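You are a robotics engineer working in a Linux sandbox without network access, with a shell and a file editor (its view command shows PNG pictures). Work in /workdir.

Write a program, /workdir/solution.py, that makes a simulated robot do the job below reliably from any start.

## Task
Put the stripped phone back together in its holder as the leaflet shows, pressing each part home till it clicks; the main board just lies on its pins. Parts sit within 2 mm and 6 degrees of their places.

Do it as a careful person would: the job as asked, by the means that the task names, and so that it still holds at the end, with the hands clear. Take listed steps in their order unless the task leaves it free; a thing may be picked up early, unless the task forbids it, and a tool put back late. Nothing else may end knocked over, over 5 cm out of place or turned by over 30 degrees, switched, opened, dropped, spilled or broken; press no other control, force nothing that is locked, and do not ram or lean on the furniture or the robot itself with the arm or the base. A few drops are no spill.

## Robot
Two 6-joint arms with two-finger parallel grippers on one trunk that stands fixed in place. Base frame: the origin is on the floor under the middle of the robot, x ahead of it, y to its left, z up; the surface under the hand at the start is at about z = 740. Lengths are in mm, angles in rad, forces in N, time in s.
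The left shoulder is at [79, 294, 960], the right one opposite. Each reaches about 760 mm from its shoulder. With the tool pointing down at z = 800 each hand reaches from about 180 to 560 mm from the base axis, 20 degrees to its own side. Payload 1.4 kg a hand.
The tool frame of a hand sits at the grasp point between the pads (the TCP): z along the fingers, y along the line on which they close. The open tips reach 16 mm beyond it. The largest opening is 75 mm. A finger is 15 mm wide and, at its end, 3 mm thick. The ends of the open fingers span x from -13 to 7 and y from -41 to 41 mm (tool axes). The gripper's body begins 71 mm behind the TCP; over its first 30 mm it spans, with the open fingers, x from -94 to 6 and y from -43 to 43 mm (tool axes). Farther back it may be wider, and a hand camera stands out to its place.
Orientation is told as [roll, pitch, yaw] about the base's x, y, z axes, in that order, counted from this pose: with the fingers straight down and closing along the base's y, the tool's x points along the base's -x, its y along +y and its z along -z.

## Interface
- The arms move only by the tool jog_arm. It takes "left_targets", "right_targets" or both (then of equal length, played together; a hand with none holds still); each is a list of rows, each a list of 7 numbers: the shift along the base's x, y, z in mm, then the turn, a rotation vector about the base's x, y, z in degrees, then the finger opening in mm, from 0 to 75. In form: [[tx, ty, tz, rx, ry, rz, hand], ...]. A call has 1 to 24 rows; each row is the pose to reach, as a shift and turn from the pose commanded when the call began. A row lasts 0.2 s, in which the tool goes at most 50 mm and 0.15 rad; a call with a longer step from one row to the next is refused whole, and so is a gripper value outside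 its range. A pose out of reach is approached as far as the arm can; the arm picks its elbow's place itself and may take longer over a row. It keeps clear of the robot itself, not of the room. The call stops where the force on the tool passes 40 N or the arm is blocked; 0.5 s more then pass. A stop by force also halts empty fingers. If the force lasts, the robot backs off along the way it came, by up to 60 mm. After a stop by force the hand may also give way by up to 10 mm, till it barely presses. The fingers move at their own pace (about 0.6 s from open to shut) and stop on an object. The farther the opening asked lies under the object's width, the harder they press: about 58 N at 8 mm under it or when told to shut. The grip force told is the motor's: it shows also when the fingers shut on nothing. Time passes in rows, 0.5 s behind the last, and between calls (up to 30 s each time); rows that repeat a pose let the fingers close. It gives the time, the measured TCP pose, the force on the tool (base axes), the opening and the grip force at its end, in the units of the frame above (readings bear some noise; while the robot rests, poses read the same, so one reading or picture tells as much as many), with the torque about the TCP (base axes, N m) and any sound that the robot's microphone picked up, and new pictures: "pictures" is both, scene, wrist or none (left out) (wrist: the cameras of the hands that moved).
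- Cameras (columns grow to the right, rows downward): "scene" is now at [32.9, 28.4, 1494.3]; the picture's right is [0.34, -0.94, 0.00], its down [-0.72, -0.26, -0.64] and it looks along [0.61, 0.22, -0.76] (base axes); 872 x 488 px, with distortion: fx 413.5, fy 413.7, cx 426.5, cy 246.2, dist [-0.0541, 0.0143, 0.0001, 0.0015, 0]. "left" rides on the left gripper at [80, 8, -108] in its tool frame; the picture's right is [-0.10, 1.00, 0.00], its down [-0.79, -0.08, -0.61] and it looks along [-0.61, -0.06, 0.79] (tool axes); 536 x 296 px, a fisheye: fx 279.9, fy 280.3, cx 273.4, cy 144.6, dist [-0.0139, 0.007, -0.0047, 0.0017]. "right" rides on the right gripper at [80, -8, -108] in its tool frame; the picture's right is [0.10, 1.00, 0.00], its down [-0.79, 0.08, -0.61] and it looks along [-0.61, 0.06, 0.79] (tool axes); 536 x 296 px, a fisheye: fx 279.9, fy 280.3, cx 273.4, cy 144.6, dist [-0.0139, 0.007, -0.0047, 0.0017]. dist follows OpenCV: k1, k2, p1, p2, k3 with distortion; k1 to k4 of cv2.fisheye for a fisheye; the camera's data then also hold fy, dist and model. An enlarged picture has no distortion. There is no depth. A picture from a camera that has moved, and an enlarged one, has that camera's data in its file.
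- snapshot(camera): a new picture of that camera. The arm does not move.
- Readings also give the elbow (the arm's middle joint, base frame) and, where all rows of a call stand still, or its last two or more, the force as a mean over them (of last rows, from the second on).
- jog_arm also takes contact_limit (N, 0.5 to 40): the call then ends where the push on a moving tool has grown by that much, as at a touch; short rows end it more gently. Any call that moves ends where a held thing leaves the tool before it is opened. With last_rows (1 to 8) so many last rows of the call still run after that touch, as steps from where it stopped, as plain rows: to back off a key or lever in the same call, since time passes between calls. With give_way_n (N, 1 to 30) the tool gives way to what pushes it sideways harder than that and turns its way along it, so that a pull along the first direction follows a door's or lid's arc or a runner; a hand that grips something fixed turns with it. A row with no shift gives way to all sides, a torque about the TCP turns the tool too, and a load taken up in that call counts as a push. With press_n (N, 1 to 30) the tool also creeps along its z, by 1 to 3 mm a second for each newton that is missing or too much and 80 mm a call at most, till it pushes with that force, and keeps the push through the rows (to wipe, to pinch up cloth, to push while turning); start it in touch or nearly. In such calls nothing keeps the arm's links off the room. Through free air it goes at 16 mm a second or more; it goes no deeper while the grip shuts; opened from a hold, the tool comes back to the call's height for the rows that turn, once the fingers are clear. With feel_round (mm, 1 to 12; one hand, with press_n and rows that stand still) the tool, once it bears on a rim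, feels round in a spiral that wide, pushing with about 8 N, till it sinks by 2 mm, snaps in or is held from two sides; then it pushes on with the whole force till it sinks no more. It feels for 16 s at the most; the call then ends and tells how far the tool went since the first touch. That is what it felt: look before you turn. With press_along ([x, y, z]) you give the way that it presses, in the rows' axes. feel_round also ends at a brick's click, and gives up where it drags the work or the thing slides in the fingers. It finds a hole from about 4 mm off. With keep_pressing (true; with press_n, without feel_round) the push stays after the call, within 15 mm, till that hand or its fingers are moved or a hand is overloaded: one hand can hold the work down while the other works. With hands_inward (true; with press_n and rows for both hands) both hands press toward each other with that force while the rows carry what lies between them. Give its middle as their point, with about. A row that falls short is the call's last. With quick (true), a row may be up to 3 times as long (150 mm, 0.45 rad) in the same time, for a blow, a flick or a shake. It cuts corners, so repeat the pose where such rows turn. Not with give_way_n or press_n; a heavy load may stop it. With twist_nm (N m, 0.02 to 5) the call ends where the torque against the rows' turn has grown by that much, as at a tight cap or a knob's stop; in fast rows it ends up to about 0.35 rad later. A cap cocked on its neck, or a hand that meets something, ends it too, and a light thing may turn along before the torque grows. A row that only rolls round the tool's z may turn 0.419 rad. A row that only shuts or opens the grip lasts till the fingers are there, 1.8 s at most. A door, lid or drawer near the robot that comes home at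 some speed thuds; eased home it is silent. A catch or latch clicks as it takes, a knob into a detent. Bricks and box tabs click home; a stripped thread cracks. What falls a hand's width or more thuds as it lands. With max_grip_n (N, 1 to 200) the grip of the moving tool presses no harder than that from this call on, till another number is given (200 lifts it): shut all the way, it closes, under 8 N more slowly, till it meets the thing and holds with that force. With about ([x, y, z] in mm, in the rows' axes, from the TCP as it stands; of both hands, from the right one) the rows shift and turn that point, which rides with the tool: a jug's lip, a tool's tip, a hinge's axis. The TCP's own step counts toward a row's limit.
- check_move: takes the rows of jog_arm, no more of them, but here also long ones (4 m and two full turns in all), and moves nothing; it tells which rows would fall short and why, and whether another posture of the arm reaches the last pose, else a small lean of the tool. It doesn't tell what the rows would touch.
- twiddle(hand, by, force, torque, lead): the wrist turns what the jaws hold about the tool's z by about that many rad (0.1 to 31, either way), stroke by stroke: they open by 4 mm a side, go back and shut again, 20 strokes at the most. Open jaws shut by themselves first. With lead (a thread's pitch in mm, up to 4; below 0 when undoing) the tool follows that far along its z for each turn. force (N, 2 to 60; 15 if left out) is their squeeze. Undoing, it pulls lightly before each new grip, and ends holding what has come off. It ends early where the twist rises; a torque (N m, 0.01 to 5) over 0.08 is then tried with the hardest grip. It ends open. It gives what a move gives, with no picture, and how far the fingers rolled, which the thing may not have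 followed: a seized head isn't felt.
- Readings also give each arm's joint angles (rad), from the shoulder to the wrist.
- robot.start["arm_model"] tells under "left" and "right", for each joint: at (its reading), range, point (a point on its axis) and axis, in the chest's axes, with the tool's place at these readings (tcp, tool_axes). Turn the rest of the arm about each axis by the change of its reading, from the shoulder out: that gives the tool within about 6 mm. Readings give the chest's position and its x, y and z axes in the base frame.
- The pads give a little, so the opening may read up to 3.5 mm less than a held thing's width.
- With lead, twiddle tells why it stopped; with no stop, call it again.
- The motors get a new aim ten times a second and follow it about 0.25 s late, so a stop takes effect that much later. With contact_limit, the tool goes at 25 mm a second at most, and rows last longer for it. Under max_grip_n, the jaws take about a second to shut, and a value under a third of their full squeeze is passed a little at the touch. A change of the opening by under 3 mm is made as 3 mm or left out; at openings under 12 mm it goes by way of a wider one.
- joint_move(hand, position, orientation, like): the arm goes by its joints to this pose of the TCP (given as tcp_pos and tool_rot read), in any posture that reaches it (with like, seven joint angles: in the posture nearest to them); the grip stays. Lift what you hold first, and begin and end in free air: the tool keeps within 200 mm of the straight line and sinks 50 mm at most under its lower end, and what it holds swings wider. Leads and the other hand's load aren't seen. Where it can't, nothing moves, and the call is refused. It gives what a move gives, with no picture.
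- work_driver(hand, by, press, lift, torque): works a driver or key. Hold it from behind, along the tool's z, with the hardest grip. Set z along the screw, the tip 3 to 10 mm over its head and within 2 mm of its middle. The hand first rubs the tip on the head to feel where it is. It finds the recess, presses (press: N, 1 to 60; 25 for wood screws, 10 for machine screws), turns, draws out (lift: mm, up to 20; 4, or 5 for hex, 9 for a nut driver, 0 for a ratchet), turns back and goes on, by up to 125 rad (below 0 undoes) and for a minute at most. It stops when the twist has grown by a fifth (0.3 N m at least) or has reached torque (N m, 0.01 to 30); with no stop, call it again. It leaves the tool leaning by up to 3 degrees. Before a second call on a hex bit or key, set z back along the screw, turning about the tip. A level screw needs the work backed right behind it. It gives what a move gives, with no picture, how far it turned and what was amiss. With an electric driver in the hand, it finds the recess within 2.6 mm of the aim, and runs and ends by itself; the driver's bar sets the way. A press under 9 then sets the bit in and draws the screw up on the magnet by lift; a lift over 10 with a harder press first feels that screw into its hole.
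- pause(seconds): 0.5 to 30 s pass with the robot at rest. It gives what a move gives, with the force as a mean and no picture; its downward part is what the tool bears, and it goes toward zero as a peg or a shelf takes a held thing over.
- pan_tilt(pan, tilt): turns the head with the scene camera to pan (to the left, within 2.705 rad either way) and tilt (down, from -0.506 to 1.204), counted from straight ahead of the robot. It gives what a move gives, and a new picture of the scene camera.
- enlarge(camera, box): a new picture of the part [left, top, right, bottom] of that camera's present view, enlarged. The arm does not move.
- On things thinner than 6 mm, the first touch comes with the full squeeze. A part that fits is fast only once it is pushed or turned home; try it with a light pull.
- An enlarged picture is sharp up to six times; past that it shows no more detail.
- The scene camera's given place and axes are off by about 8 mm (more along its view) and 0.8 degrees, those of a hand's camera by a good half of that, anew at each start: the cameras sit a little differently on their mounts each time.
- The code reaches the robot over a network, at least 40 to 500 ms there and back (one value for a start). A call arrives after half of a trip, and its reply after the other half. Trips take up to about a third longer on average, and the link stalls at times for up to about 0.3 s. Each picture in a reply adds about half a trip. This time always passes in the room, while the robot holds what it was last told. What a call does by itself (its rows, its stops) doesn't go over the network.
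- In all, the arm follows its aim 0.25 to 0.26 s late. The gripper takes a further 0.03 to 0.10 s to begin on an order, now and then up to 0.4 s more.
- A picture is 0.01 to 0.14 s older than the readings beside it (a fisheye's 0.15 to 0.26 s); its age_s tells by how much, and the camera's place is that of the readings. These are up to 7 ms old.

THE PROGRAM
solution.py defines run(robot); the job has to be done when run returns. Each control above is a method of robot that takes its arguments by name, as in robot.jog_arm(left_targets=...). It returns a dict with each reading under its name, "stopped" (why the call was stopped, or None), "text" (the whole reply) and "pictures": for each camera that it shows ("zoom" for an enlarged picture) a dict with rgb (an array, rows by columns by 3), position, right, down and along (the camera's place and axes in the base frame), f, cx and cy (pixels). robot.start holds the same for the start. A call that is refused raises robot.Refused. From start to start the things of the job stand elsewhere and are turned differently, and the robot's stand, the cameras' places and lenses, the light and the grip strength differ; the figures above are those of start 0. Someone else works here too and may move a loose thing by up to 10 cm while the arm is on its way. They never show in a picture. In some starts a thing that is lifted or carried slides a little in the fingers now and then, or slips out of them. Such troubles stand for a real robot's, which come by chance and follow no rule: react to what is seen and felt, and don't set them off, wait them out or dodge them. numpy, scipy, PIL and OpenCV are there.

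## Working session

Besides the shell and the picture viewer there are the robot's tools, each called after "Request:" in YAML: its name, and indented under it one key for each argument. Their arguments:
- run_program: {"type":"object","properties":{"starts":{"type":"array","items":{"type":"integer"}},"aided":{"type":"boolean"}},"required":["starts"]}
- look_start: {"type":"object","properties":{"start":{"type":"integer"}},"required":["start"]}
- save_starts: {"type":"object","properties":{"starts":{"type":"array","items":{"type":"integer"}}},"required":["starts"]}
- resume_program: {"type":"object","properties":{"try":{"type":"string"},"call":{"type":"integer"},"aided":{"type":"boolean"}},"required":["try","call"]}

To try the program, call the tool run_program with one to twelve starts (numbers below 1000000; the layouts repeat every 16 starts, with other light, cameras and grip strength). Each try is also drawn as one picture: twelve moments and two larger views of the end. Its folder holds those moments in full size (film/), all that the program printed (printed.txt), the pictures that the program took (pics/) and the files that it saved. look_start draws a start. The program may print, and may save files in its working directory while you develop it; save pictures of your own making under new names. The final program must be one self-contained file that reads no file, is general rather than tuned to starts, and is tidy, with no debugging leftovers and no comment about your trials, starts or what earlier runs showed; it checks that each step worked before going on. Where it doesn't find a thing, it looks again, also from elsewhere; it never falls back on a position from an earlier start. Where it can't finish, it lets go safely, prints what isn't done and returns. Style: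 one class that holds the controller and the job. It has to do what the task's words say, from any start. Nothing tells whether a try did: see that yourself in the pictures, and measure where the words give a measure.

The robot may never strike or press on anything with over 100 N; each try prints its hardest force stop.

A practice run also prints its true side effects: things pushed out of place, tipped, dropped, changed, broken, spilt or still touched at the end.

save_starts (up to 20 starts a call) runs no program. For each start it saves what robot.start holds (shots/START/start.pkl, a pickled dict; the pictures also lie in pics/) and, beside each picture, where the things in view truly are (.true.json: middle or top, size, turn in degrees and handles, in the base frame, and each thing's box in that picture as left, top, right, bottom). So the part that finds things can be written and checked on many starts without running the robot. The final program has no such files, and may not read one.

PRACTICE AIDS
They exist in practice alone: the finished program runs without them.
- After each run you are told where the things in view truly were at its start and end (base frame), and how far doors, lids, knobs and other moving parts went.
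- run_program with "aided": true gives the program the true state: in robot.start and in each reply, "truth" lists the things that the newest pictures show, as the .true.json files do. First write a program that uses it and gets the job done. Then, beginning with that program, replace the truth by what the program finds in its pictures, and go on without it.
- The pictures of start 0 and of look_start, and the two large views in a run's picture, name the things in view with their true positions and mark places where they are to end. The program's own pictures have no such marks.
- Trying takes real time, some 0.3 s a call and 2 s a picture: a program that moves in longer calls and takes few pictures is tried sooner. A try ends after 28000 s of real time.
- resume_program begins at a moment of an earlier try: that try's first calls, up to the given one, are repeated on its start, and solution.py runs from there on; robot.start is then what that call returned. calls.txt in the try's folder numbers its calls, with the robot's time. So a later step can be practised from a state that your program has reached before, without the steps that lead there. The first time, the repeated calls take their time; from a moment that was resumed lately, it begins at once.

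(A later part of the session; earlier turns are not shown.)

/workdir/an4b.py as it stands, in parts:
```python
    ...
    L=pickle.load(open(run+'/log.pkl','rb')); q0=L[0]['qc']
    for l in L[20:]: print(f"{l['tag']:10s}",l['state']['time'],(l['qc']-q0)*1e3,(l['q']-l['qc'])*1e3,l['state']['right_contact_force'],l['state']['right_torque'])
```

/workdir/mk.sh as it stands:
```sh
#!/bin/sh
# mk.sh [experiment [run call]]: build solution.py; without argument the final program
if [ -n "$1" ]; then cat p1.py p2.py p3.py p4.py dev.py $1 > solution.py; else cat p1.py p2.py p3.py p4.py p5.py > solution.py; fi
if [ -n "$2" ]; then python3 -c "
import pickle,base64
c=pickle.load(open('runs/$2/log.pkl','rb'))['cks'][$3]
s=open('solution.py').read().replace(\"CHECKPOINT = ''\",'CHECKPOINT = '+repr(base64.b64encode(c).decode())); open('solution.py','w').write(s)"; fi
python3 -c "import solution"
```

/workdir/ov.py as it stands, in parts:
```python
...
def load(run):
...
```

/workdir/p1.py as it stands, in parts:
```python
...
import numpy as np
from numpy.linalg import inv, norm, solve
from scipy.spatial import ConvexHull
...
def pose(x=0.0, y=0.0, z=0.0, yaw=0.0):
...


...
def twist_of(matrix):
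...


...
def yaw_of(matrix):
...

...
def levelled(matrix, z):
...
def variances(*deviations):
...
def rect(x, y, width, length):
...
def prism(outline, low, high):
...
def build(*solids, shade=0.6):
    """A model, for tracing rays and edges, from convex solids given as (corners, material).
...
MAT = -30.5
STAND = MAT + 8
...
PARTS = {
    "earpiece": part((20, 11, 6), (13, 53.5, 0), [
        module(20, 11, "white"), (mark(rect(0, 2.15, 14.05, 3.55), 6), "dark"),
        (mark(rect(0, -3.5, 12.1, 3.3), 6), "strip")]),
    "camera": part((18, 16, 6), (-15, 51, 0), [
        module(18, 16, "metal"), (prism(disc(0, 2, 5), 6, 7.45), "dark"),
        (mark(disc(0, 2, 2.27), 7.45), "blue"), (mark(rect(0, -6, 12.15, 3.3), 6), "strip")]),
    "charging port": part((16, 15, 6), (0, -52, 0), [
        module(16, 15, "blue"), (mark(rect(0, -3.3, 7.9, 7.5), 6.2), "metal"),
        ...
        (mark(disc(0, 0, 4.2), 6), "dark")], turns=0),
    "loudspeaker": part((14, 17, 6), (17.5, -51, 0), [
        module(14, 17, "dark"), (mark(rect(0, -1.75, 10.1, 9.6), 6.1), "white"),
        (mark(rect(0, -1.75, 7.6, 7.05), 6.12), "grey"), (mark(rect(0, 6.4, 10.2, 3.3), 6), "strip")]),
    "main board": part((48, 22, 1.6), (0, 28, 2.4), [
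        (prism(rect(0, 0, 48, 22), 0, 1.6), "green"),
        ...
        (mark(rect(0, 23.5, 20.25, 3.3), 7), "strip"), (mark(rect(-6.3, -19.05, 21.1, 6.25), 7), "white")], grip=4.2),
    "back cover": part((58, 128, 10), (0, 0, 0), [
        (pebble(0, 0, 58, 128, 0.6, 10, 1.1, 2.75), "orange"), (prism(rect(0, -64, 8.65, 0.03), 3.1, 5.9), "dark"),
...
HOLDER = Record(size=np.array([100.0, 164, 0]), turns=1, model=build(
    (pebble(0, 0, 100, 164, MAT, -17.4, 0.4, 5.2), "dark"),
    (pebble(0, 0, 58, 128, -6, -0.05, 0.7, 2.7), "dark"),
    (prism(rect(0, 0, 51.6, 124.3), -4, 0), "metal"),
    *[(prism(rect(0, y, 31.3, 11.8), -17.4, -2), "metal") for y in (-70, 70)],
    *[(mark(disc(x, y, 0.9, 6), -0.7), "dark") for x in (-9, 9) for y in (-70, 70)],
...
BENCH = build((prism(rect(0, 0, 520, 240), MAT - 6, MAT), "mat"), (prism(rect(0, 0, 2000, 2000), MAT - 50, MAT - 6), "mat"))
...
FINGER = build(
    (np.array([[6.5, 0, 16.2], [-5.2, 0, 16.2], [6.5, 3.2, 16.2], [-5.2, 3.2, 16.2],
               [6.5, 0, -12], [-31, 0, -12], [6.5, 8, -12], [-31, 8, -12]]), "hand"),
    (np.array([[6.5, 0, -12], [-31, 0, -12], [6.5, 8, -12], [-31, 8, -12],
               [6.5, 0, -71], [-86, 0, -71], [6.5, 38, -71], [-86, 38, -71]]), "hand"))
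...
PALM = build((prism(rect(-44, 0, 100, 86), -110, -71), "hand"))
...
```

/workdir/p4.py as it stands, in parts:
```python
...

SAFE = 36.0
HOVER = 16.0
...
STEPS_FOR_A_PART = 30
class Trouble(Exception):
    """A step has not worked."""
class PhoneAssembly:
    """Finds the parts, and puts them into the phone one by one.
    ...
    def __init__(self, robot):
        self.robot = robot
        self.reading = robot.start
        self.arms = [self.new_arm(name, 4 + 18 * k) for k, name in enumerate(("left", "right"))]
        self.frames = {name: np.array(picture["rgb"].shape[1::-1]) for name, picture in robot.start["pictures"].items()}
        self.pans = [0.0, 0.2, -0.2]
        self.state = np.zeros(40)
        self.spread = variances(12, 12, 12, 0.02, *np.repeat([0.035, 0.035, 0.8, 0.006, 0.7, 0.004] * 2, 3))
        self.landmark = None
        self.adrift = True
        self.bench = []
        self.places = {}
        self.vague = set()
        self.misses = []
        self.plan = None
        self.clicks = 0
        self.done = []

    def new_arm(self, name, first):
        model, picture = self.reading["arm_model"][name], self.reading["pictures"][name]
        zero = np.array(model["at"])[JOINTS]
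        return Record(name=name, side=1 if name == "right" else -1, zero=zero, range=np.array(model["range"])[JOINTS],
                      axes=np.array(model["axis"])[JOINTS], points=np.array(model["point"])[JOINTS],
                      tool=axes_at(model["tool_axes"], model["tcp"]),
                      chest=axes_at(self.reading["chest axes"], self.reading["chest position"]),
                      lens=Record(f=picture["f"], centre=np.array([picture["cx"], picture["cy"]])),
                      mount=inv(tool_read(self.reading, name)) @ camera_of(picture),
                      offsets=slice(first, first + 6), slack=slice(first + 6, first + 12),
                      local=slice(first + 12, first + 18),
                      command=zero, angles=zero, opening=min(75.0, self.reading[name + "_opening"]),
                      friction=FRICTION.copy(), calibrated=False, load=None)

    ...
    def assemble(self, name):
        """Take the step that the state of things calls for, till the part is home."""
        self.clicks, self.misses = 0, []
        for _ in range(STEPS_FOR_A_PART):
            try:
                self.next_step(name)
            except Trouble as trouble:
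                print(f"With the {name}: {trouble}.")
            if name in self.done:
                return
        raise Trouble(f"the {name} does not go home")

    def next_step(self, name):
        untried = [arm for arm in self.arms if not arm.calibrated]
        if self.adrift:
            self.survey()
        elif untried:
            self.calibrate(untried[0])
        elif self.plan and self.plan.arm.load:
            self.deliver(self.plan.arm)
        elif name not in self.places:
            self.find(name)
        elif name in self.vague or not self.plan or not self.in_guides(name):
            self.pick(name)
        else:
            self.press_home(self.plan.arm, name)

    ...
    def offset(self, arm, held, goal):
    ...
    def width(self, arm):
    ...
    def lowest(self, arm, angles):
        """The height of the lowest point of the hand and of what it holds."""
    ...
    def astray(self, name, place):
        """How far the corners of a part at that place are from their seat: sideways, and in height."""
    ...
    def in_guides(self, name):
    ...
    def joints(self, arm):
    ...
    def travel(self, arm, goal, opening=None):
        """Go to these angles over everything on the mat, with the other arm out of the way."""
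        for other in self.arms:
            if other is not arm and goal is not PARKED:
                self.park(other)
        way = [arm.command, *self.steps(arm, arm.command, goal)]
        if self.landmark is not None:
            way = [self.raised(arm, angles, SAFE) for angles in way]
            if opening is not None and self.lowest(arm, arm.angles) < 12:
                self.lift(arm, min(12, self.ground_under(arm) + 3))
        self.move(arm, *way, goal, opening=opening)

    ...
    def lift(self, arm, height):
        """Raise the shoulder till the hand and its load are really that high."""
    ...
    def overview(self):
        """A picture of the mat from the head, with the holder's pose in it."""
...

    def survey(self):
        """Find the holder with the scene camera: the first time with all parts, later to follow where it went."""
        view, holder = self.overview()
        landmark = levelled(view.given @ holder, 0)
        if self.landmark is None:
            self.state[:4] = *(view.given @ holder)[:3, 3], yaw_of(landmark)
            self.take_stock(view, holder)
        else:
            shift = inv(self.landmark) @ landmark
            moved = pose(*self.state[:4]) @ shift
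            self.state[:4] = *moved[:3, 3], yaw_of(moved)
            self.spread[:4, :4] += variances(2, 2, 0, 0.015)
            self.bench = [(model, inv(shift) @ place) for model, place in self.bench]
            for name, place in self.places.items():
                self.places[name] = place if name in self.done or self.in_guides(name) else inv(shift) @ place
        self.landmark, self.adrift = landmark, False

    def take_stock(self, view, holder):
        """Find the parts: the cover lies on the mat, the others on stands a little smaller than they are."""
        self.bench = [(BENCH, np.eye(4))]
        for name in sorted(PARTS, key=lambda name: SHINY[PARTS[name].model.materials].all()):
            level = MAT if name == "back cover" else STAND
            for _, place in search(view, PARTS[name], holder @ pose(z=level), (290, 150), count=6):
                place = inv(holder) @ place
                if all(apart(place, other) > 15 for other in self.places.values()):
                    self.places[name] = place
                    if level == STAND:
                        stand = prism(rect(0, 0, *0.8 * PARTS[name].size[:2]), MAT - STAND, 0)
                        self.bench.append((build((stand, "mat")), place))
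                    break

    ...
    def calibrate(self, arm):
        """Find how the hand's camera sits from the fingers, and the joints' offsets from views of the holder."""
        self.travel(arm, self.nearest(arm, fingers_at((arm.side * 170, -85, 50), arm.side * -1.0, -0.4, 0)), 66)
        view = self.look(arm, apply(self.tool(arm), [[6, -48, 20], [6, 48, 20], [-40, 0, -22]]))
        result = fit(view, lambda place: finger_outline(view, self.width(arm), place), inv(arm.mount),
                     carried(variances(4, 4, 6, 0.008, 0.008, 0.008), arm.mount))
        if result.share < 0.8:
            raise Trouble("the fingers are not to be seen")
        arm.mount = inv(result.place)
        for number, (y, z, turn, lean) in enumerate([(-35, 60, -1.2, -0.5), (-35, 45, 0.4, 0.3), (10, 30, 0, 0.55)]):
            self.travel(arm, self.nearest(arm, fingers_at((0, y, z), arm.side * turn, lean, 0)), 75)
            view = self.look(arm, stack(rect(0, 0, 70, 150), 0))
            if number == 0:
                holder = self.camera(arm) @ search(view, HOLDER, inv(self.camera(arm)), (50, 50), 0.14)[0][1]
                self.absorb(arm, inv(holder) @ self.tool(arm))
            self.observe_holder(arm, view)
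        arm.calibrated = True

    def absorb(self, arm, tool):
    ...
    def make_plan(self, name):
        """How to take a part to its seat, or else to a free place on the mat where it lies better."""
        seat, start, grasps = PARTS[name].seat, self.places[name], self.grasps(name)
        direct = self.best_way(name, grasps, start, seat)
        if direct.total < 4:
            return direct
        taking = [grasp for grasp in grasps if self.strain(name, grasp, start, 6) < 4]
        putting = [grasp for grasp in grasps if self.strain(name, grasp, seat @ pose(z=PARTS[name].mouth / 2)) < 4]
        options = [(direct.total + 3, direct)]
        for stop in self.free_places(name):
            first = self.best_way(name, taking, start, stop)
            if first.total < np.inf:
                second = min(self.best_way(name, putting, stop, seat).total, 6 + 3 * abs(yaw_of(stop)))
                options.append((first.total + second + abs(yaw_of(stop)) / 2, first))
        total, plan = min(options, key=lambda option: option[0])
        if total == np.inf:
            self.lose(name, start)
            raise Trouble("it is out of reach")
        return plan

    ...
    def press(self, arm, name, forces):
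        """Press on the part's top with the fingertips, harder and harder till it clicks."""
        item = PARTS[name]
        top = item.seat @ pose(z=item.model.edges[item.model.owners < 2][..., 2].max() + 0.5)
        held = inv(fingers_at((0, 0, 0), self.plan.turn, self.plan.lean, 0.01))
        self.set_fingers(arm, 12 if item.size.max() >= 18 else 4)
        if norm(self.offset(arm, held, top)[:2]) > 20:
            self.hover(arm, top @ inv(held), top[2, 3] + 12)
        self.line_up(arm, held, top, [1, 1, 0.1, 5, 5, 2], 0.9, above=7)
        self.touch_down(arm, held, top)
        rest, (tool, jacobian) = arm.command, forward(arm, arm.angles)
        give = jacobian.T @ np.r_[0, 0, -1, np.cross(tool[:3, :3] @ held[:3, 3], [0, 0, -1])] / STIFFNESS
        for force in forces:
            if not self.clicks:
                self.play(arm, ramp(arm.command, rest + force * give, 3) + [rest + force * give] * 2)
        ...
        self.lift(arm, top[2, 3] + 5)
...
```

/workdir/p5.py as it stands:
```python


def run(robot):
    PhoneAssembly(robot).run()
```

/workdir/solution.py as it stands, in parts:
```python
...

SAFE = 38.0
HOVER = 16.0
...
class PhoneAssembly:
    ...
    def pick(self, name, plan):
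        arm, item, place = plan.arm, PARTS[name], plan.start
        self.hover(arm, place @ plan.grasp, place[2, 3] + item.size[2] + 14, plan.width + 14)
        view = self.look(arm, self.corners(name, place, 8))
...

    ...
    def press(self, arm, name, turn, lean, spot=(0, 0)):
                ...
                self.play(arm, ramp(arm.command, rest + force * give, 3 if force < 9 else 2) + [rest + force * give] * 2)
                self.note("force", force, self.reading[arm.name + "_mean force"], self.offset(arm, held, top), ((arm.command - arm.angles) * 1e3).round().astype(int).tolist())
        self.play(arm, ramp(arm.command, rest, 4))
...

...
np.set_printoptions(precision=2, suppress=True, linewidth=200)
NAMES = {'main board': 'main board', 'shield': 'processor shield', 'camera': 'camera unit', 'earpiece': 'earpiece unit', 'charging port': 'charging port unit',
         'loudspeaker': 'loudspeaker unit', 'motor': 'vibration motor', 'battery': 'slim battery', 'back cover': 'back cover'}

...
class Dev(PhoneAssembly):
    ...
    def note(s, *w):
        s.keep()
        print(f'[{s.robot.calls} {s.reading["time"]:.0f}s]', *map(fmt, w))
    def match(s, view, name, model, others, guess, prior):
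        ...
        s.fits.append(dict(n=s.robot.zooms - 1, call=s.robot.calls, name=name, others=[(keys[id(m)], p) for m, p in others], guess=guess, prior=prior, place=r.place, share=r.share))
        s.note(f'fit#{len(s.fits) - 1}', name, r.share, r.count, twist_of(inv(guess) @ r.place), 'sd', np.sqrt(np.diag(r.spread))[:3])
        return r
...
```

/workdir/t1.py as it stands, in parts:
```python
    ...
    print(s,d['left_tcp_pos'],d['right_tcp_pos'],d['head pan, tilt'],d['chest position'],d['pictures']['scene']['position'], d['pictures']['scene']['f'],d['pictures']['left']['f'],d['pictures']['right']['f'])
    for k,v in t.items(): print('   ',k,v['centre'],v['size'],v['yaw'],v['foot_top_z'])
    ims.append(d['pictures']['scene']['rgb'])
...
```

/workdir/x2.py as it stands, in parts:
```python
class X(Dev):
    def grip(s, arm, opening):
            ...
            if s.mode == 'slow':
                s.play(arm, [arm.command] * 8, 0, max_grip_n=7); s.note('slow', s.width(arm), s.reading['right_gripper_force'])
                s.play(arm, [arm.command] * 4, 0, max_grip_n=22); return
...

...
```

```bash
cd /workdir && python3 - <<'E'
s=open('p4.py').read()
def rep(a,b):
    global s
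    assert s.count(a)==1,(s.count(a),a)
    s=s.replace(a,b)
rep('''            if opening is not None and self.lowest(arm, arm.angles) < 12:
                self.lift(arm, min(12, self.ground_under(arm) + 3))
''','')
rep('SAFE = 36.0','SAFE = 38.0')
rep('item.model.edges[item.model.owners < 2][..., 2].max() + 0.5','item.size[2] + 1')
rep(' or not self.plan or ',' or ')
rep('''        for _ in range(STEPS_FOR_A_PART):
            try:
                self.next_step(name)
            except Trouble as trouble:
                print(f"With the {name}: {trouble}.")
            if name in self.done:
                return
        raise Trouble(f"the {name} does not go home")
''','''        for step in itertools.count():
            if name in self.done:
                return
            if step == STEPS_FOR_A_PART:
                raise Trouble(f"the {name} does not go home")
            try:
                self.next_step(name)
            except (Trouble, LinAlgError) as trouble:
                print(f"With the {name}: {trouble}.")
''')
a=s.index('    def survey(self)'); b=s.index('    def take_stock')
s=s[:a]+'''    def survey(self):
        """Find the holder with the scene camera: the first time with all parts, later to follow where it went."""
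        view, holder = self.overview()
        self.landmark = pose(*(view.given @ holder)[:3, 3], yaw_of(view.given @ holder))
        if not self.bench:
            self.state[:4] = *self.landmark[:3, 3], yaw_of(self.landmark)
            self.take_stock(view, holder)
        shift = levelled(inv(pose(*self.state[:4])) @ self.head_error @ self.landmark, 0)
        if norm(twist_of(shift) * [1, 1, 0, 0, 0, 80]) > 4:
            moved = pose(*self.state[:4]) @ shift
            self.state[:4] = *moved[:3, 3], yaw_of(moved)
            self.spread[:4, :4] += variances(2, 2, 0, 0.015)
            self.bench = [(model, inv(shift) @ place) for model, place in self.bench]
            self.places = {name: place if self.in_guides(name) else inv(shift) @ place
                           for name, place in self.places.items()}
        self.adrift = False
        return view, holder

'''+s[b:]
rep('''        view, holder = self.overview()
        eye, options''','''        view, holder = self.survey()
        eye, options''')
rep('''        self.landmark = None
''','''        self.landmark = None
        self.head_error = np.eye(4)
''')
rep('''        arm.calibrated = True
''','''        self.head_error = pose(*self.state[:4]) @ inv(self.landmark)
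        arm.calibrated = True
''')
rep('if self.landmark is not None:','if self.bench:')
open('p4.py','w').write(s)
s=open('p1.py').read()
rep('import inv, norm, solve','import LinAlgError, inv, norm, solve')
open('p1.py','w').write(s)
E
cat > dev.py <<'E'


import pickle, time, base64, traceback
CHECKPOINT = ''
np.set_printoptions(precision=2, suppress=True, linewidth=200)
NAMES = {'main board': 'main board', 'shield': 'processor shield', 'camera': 'camera unit', 'earpiece': 'earpiece unit', 'charging port': 'charging port unit',
         'loudspeaker': 'loudspeaker unit', 'motor': 'vibration motor', 'battery': 'slim battery', 'back cover': 'back cover'}


class Counting:
    def __init__(s, robot):
        s.r = robot; s.start = robot.start; s.Refused = robot.Refused; s.calls = 0; s.zooms = 0; s.truth = {}; s.log = []; s.real = []
    def __getattr__(s, k):
        def call(**kw):
            t = time.time(); r = getattr(s.r, k)(**kw); s.real.append(time.time() - t); s.calls += 1; s.zooms += k == 'enlarge'
            for t in r.get('truth') or []: s.truth[t['name']] = t
            s.log.append((k, kw, {a: b for a, b in r.items() if a != 'pictures'}))
            return r
        return call


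def fmt(w):
    if isinstance(w, tuple): return '(' + ' '.join(map(fmt, w)) + ')'
    if isinstance(w, np.ndarray) and w.shape == (6,): return '[' + ' '.join(f'{v:.1f}' for v in w * [1, 1, 1, 57.3, 57.3, 57.3]) + ']'
    if isinstance(w, (float, np.floating)): return f'{w:.2f}'
    return str(w)


class Dev(PhoneAssembly):
    def __init__(s, robot):
        s.fits = []; s.t0 = time.time(); s.moves = []; s.cks = {}; s.extra = []
        if CHECKPOINT:
            s.__dict__.update(pickle.loads(base64.b64decode(CHECKPOINT))); s.robot = Counting(robot); s.robot.calls = s.call0
            if s.__dict__.get('plan') and s.plan.arm.load and np.allclose(s.plan.arm.load.goal, PARTS[s.plan.arm.load.name].seat): s.plan.arm.load.goal = PARTS[s.plan.arm.load.name].seat
        else: super().__init__(Counting(robot))
    def keep(s):
        d = {k: v for k, v in s.__dict__.items() if k not in ('robot', 'fits', 't0', 'moves', 'cks', 'extra')}
        d['reading'] = {k: v for k, v in s.reading.items() if k != 'pictures'}; d['call0'] = s.robot.calls
        s.cks[s.robot.calls] = pickle.dumps(d)
    def true(s, name):
        t = s.robot.truth.get(NAMES[name]); return ('true', t['centre'], t['yaw'], t.get('tilt'), t['foot_top_z']) if t else ''
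    def note(s, *w):
        print(f'[{s.robot.calls} {s.reading["time"]:.0f}s]', *map(fmt, w))
    def next_step(s, name):
        s.keep(); s.note('-- step', name); super().next_step(name)
    def match(s, view, name, others, guess, prior):
        r = super().match(view, name, others, guess, prior)
        keys = {id(HOLDER.model): 'holder', id(FINGER): 'finger', id(PALM): 'palm', **{id(p.model): n for n, p in PARTS.items()}}
        s.fits.append(dict(n=s.robot.zooms - 1, call=s.robot.calls, name=name, others=[(keys[id(m)], p) for m, p in others], guess=guess, prior=prior, place=r.place, share=r.share))
        s.note(f'    fit#{len(s.fits) - 1}', name or 'H', r.share, r.count, twist_of(inv(guess) @ r.place), 'sd', np.sqrt(np.diag(r.spread))[:3])
        return r
    def nudge(s, arm, step):
        before = s.joints(arm); fr = arm.friction.copy()
        super().nudge(arm, step)
        s.moves.append((arm.name, step, s.joints(arm) - before, fr, s.robot.calls))
    def take(s, reading):
        super().take(reading)
        if reading.get('heard'): s.note('HEARD', reading['heard'])
        if reading.get('stopped'): s.note('STOPPED', reading['stopped'], [s.width(a) for a in s.arms])
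    def line_up(s, arm, held, goal, weights, tolerance, above=0.0):
        c = s.robot.calls
        try: super().line_up(arm, held, goal, weights, tolerance, above)
        finally: s.note('  lined', s.robot.calls - c, s.offset(arm, held, goal))
    def make_plan(s, name):
        t = time.process_time(); p = super().make_plan(name)
        s.note('PLAN', name, p.arm.name, round(np.degrees(p.turn)), round(np.degrees(p.lean)), p.total, 'from', twist_of(p.start), 'to', twist_of(p.goal), 'cpu', time.process_time() - t); return p
    def close_on(s, arm, name):
        try: super().close_on(arm, name)
        finally: s.note('  gripped', [(r[arm.name + '_opening'], r[arm.name + '_gripper_force']) for _, _, r in s.robot.log[-2:]], s.offset(arm, inv(s.plan.tool) @ s.plan.frame, s.places[name] @ s.plan.frame))
    def touch_down(s, arm, held, goal, shake=True):
        super().touch_down(arm, held, goal, shake); s.note('  down', s.offset(arm, held, goal), s.reading[arm.name + '_contact_force'])
    def look_over(s, arm, name):
        v = super().look_over(arm, name)
        if arm.load: s.note('  seen', s.offset(arm, arm.load.place, PARTS[name].seat), s.true(name))
        return v
    def inspect(s, arm, name):
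        super().inspect(arm, name); s.note('  INSPECTED', twist_of(inv(PARTS[name].seat) @ s.places[name]), s.astray(name, s.places[name]), s.true(name))
    def play(s, arm, path, opening=None, **o):
        super().play(arm, path, opening, **o)
        f = s.reading.get(arm.name + '_mean force')
        if f and f[2] > 12: s.note('  force', f, ((arm.command - arm.angles) * 1e3).round().astype(int).tolist())
    def calibrate(s, arm):
        super().calibrate(arm); s.note('CALIBRATED', s.state[:4], (s.state[arm.offsets] * 1e3).round().astype(int).tolist(), s.state[arm.slack])
    def find(s, name):
        super().find(name); s.note('FOUND', name, twist_of(s.places[name]), s.true(name))
    def save(s):
        s.keep()
        pickle.dump(dict(fits=s.fits, moves=s.moves, log=s.robot.log, state=s.state, extra=s.extra, cks=s.cks, real=s.robot.real), open('log.pkl', 'wb'))
        print('calls', s.robot.calls, 'zooms', s.robot.zooms, 'sim', s.reading['time'], 'real', round(time.time() - s.t0), 'cpu', round(time.process_time()))
E
cat > x0.py <<'E'


def run(robot):
    job = Dev(robot)
    try: job.run()
    except Exception: traceback.print_exc(file=__import__('sys').stdout)
    finally: job.save()
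E
cat > t5.py <<'E'
import sys,pickle,time,json,glob
exec(open('p1.py').read()+open('p2.py').read()+open('p3.py').read()+open('p4.py').read())
np.set_printoptions(precision=2,suppress=True,linewidth=200)
NAMES = {'earpiece': 'earpiece unit', 'camera': 'camera unit', 'charging port': 'charging port unit', 'motor': 'vibration motor',
         'loudspeaker': 'loudspeaker unit','main board': 'main board', 'shield': 'processor shield',  'battery': 'slim battery', 'back cover': 'back cover'}
def things(s): return {t['name']:t for t in json.load(open(f'shots/{s}/pics/000_scene.true.json'))['things']}
def jobfor(s):
    st=pickle.load(open(f'shots/{s}/start.pkl','rb')); job=PhoneAssembly(Record(start=st)); T=things(s)
    f=T['clamped phone frame']; job.state[:4]=*f['centre'][:2],776.5,np.radians(f['yaw']); job.bench=[(BENCH,np.eye(4))]
    for n,k in NAMES.items():
        t=T.get(k)
        if t is None: t=things(0)[k]; t['centre'][1]+=f['centre'][1]+25
        job.places[n]=inv(pose(*job.state[:4]))@pose(*t['centre'][:2],776.5+(MAT if n=='back cover' else STAND),np.radians(t['yaw']))
        if n!='back cover': job.bench.append((build((prism(rect(0, 0, *0.8 * PARTS[n].size[:2]), MAT - STAND, 0),'mat')),job.places[n]))
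    return job,st
def show(p): return '| %s t%d l%d c%.2f to %s'%(p.arm.name[0],round(np.degrees(p.turn)),round(np.degrees(p.lean)),p.total,np.r_[p.goal[:2,3],np.degrees(yaw_of(p.goal))].round())
if __name__=='__main__':
  for s in eval(sys.argv[1]):
    job,st=jobfor(s); print('start',s)
    for name in NAMES:
        if len(sys.argv)<3 or name in sys.argv[2]:
            for k in range(5):
                t=time.time(); p=job.make_plan(name); print(' ',name,'%.1fs'%(time.time()-t),show(p)); job.places[name]=p.goal
                if p.goal is PARTS[name].seat: break
        job.places[name]=PARTS[name].seat
E
python3 t5.py "[0,14]"; python3 t5.py "[8,10,13,15]" "back cover"
```

```text
start 0
  earpiece 1.1s | r t0 l30 c0.79 to [13. 54.  0.]
  camera 1.2s | l t0 l34 c0.89 to [-15.  51.   0.]
  charging port 0.5s | r t0 l6 c0.16 to [  0. -52.   0.]
  motor 0.8s | l t270 l10 c0.36 to [-18. -52.   0.]
  loudspeaker 0.1s | r t270 l-34 c-0.30 to [ 18. -51.   0.]
  main board 1.1s | l t0 l34 c0.89 to [ 0. 28.  0.]
  shield 1.2s | r t0 l30 c0.84 to [ 0. 28.  0.]
  battery 0.6s | r t0 l14 c0.41 to [  0. -13.   0.]
  back cover 0.4s | l t0 l22 c0.58 to [0. 0. 0.]
start 14
  earpiece 0.9s | r t0 l22 c0.58 to [13. 54.  0.]
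  camera 1.3s | l t0 l42 c1.19 to [-15.  51.   0.]
  charging port 0.5s | r t0 l2 c0.05 to [  0. -52.   0.]
  motor 1.1s | r t90 l14 c0.37 to [-18. -52.   0.]
  loudspeaker 0.1s | r t270 l-34 c-0.30 to [ 18. -51.   0.]
  main board 1.0s | r t0 l26 c0.68 to [ 0. 28.  0.]
  shield 1.3s | r t0 l30 c0.81 to [ 0. 28.  0.]
  battery 0.6s | r t0 l10 c0.26 to [  0. -13.   0.]
  back cover 0.6s | r t0 l42 c1.95 to [0. 0. 0.]
start 8
  back cover 9.3s | l t180 l6 c0.16 to [-220.   40.   60.]
  back cover 0.4s | l t0 l22 c0.58 to [0. 0. 0.]
start 10
  back cover 0.4s | l t0 l22 c0.58 to [0. 0. 0.]
start 13
  back cover 6.3s | l t180 l10 c0.61 to [-220.   40.   60.]
  back cover 0.4s | l t0 l22 c0.58 to [0. 0. 0.]
start 15
  back cover 0.4s | l t0 l22 c0.58 to [0. 0. 0.]
```

```bash
cd /workdir && python3 - <<'E'
s=open('p4.py').read()
def rep(a,b):
    global s
    assert s.count(a)==1,(s.count(a),a)
    s=s.replace(a,b)
rep('if direct.total < 4:','if direct.total < 1.6:')
rep('options = [(direct.total + 3, direct)]','options = [(direct.total, direct)]')
rep('(first.total + second + abs(yaw_of(stop)) / 2, first)','(0.5 + max(first.total, 0) + max(second, 0) + abs(yaw_of(stop)) / 4, first)')
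open('p4.py','w').write(s)
E
python3 t5.py "[8,13,14]" "back cover"; ./mk.sh x0.py
```

```text
start 8
  back cover 8.8s | l t180 l6 c0.16 to [-220.   40.   60.]
  back cover 0.4s | l t0 l22 c0.58 to [0. 0. 0.]
start 13
  back cover 6.4s | l t180 l10 c0.29 to [-220.   40. -100.]
  back cover 0.4s | l t0 l22 c0.65 to [0. 0. 0.]
start 14
  back cover 8.4s | l t0 l2 c0.05 to [-220.    0.  -20.]
  back cover 0.5s | l t0 l34 c0.89 to [0. 0. 0.]
```

Request:
run_program:
  starts: [1]
  aided: true

```text
start 1: the program ran to its end; ended at 684 s after 404 calls; force stops 0; side effects: rp shield is still touched; picture: runs/021_start1/film.png
truly, at the start (base frame, mm): main board middle [464.0, 155.0, 756.0], turned -80.0 degrees; processor shield middle [535.0, 80.0, 756.0], turned -58.0 degrees; camera unit middle [595.0, 80.0, 758.0], turned -108.0 degrees; earpiece unit middle [600.0, -130.0, 757.0], turned -78.0 degrees; charging port unit middle [540.0, -133.0, 757.0], turned -160.0 degrees; loudspeaker unit middle [480.0, -130.0, 757.0], turned -65.0 degrees; vibration motor middle [475.0, 80.0, 757.0], turned -90.0 degrees; slim battery middle [560.0, -210.0, 757.0], turned -106.0 degrees; back cover middle [578.0, 165.0, 751.0], turned -90.0 degrees; clamped phone frame middle [530.0, -25.0, 765.0], turned -90.0 degrees; beige job board middle [530.0, -25.0, 748.0], turned -90.0 degrees
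truly, at the end (base frame, mm): main board middle [558.0, -25.0, 781.0], turned -90.0 degrees; processor shield middle [559.0, -27.0, 790.0], turned -91.0 degrees; camera unit middle [582.0, -10.0, 781.0], turned -90.0 degrees; earpiece unit middle [584.0, -38.0, 780.0], turned -90.0 degrees; charging port unit middle [479.0, -25.0, 780.0], turned -91.0 degrees; loudspeaker unit middle [480.0, -42.0, 780.0], turned -90.0 degrees; vibration motor middle [479.0, -7.0, 780.0], turned -85.0 degrees; slim battery middle [560.0, -210.0, 757.0], turned -106.0 degrees; back cover middle [578.0, 165.0, 751.0], turned -90.0 degrees; clamped phone frame middle [531.0, -25.0, 765.0], turned -90.0 degrees; beige job board middle [530.0, -25.0, 748.0], turned -90.0 degrees; rugged phone leaflet middle [799.0, 49.0, 873.0], turned -90.0 degrees
ue [563.0, -24.0, 801.0] -91.00 2 [799.0, 804.0])
[372 643s]   lined 6 [0.7 0.7 6.3 -0.2 -1.3 0.5]
[374 644s]     fit#101 H 0.79 329 [0.4 -0.4 0.2 -0.0 0.1 -0.0] sd [0.03 0.1  0.06]
[374 644s]     fit#102 shield 0.83 90 [-0.3 -0.2 1.5 10.9 1.5 -0.5] sd [0.08 0.33 0.22]
[374 644s]   seen [0.0 0.6 9.5 10.7 0.2 0.1] (true [559.0, -25.0, 791.0] -91.00 2 [789.0, 794.0])
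[404 684s]   lined 30 [0.6 1.4 6.2 9.5 -1.6 -0.3]
With the shield: the hand does not line up.
[404 684s] -- step shield
With the shield: the place is out of reach.
[404 684s] -- step shield
With the shield: the place is out of reach.
[404 684s] -- step shield
With the shield: the place is out of reach.
[404 684s] -- step shield
With the shield: the place is out of reach.
[404 684s] -- step shield
With the shield: the place is out of reach.
[404 684s] -- step shield
With the shield: the place is out of reach.
[404 684s] -- step shield
With the shield: the place is out of reach.
[404 684s] -- step shield
With the shield: the place is out of reach.
[404 684s] -- step shield
With the shield: the place is out of reach.
[404 684s] -- step shield
With the shield: the place is out of reach.
[404 684s] -- step shield
With the shield: the place is out of reach.
[404 684s] -- step shield
With the shield: the place is out of reach.
[404 684s] -- step shield
With the shield: the place is out of reach.
[404 684s] -- step shield
With the shield: the place is out of reach.
[404 684s] -- step shield
With the shield: the place is out of reach.
[404 684s] -- step shield
With the shield: the place is out of reach.
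[404 684s] -- step shield
With the shield: the place is out of reach.
[404 684s] -- step shield
With the shield: the place is out of reach.
[404 684s] -- step shield
With the shield: the place is out of reach.
[404 684s] -- step shield
With the shield: the place is out of reach.
[404 684s] -- step shield
With the shield: the place is out of reach.
[404 684s] -- step shield
With the shield: the place is out of reach.
[404 684s] -- step shield
With the shield: the place is out of reach.
[404 684s] -- step shield
With the shield: the place is out of reach.
[404 684s] -- step shield
With the shield: the place is out of reach.
[404 684s] -- step shield
With the shield: the place is out of reach.
Given up: the shield does not go home. Not fitted: shield, battery, back cover.
In standing clear: the place is out of reach.
In standing clear: the place is out of reach.
calls 404 zooms 56 sim 684.1 real 1168 cpu 44
```

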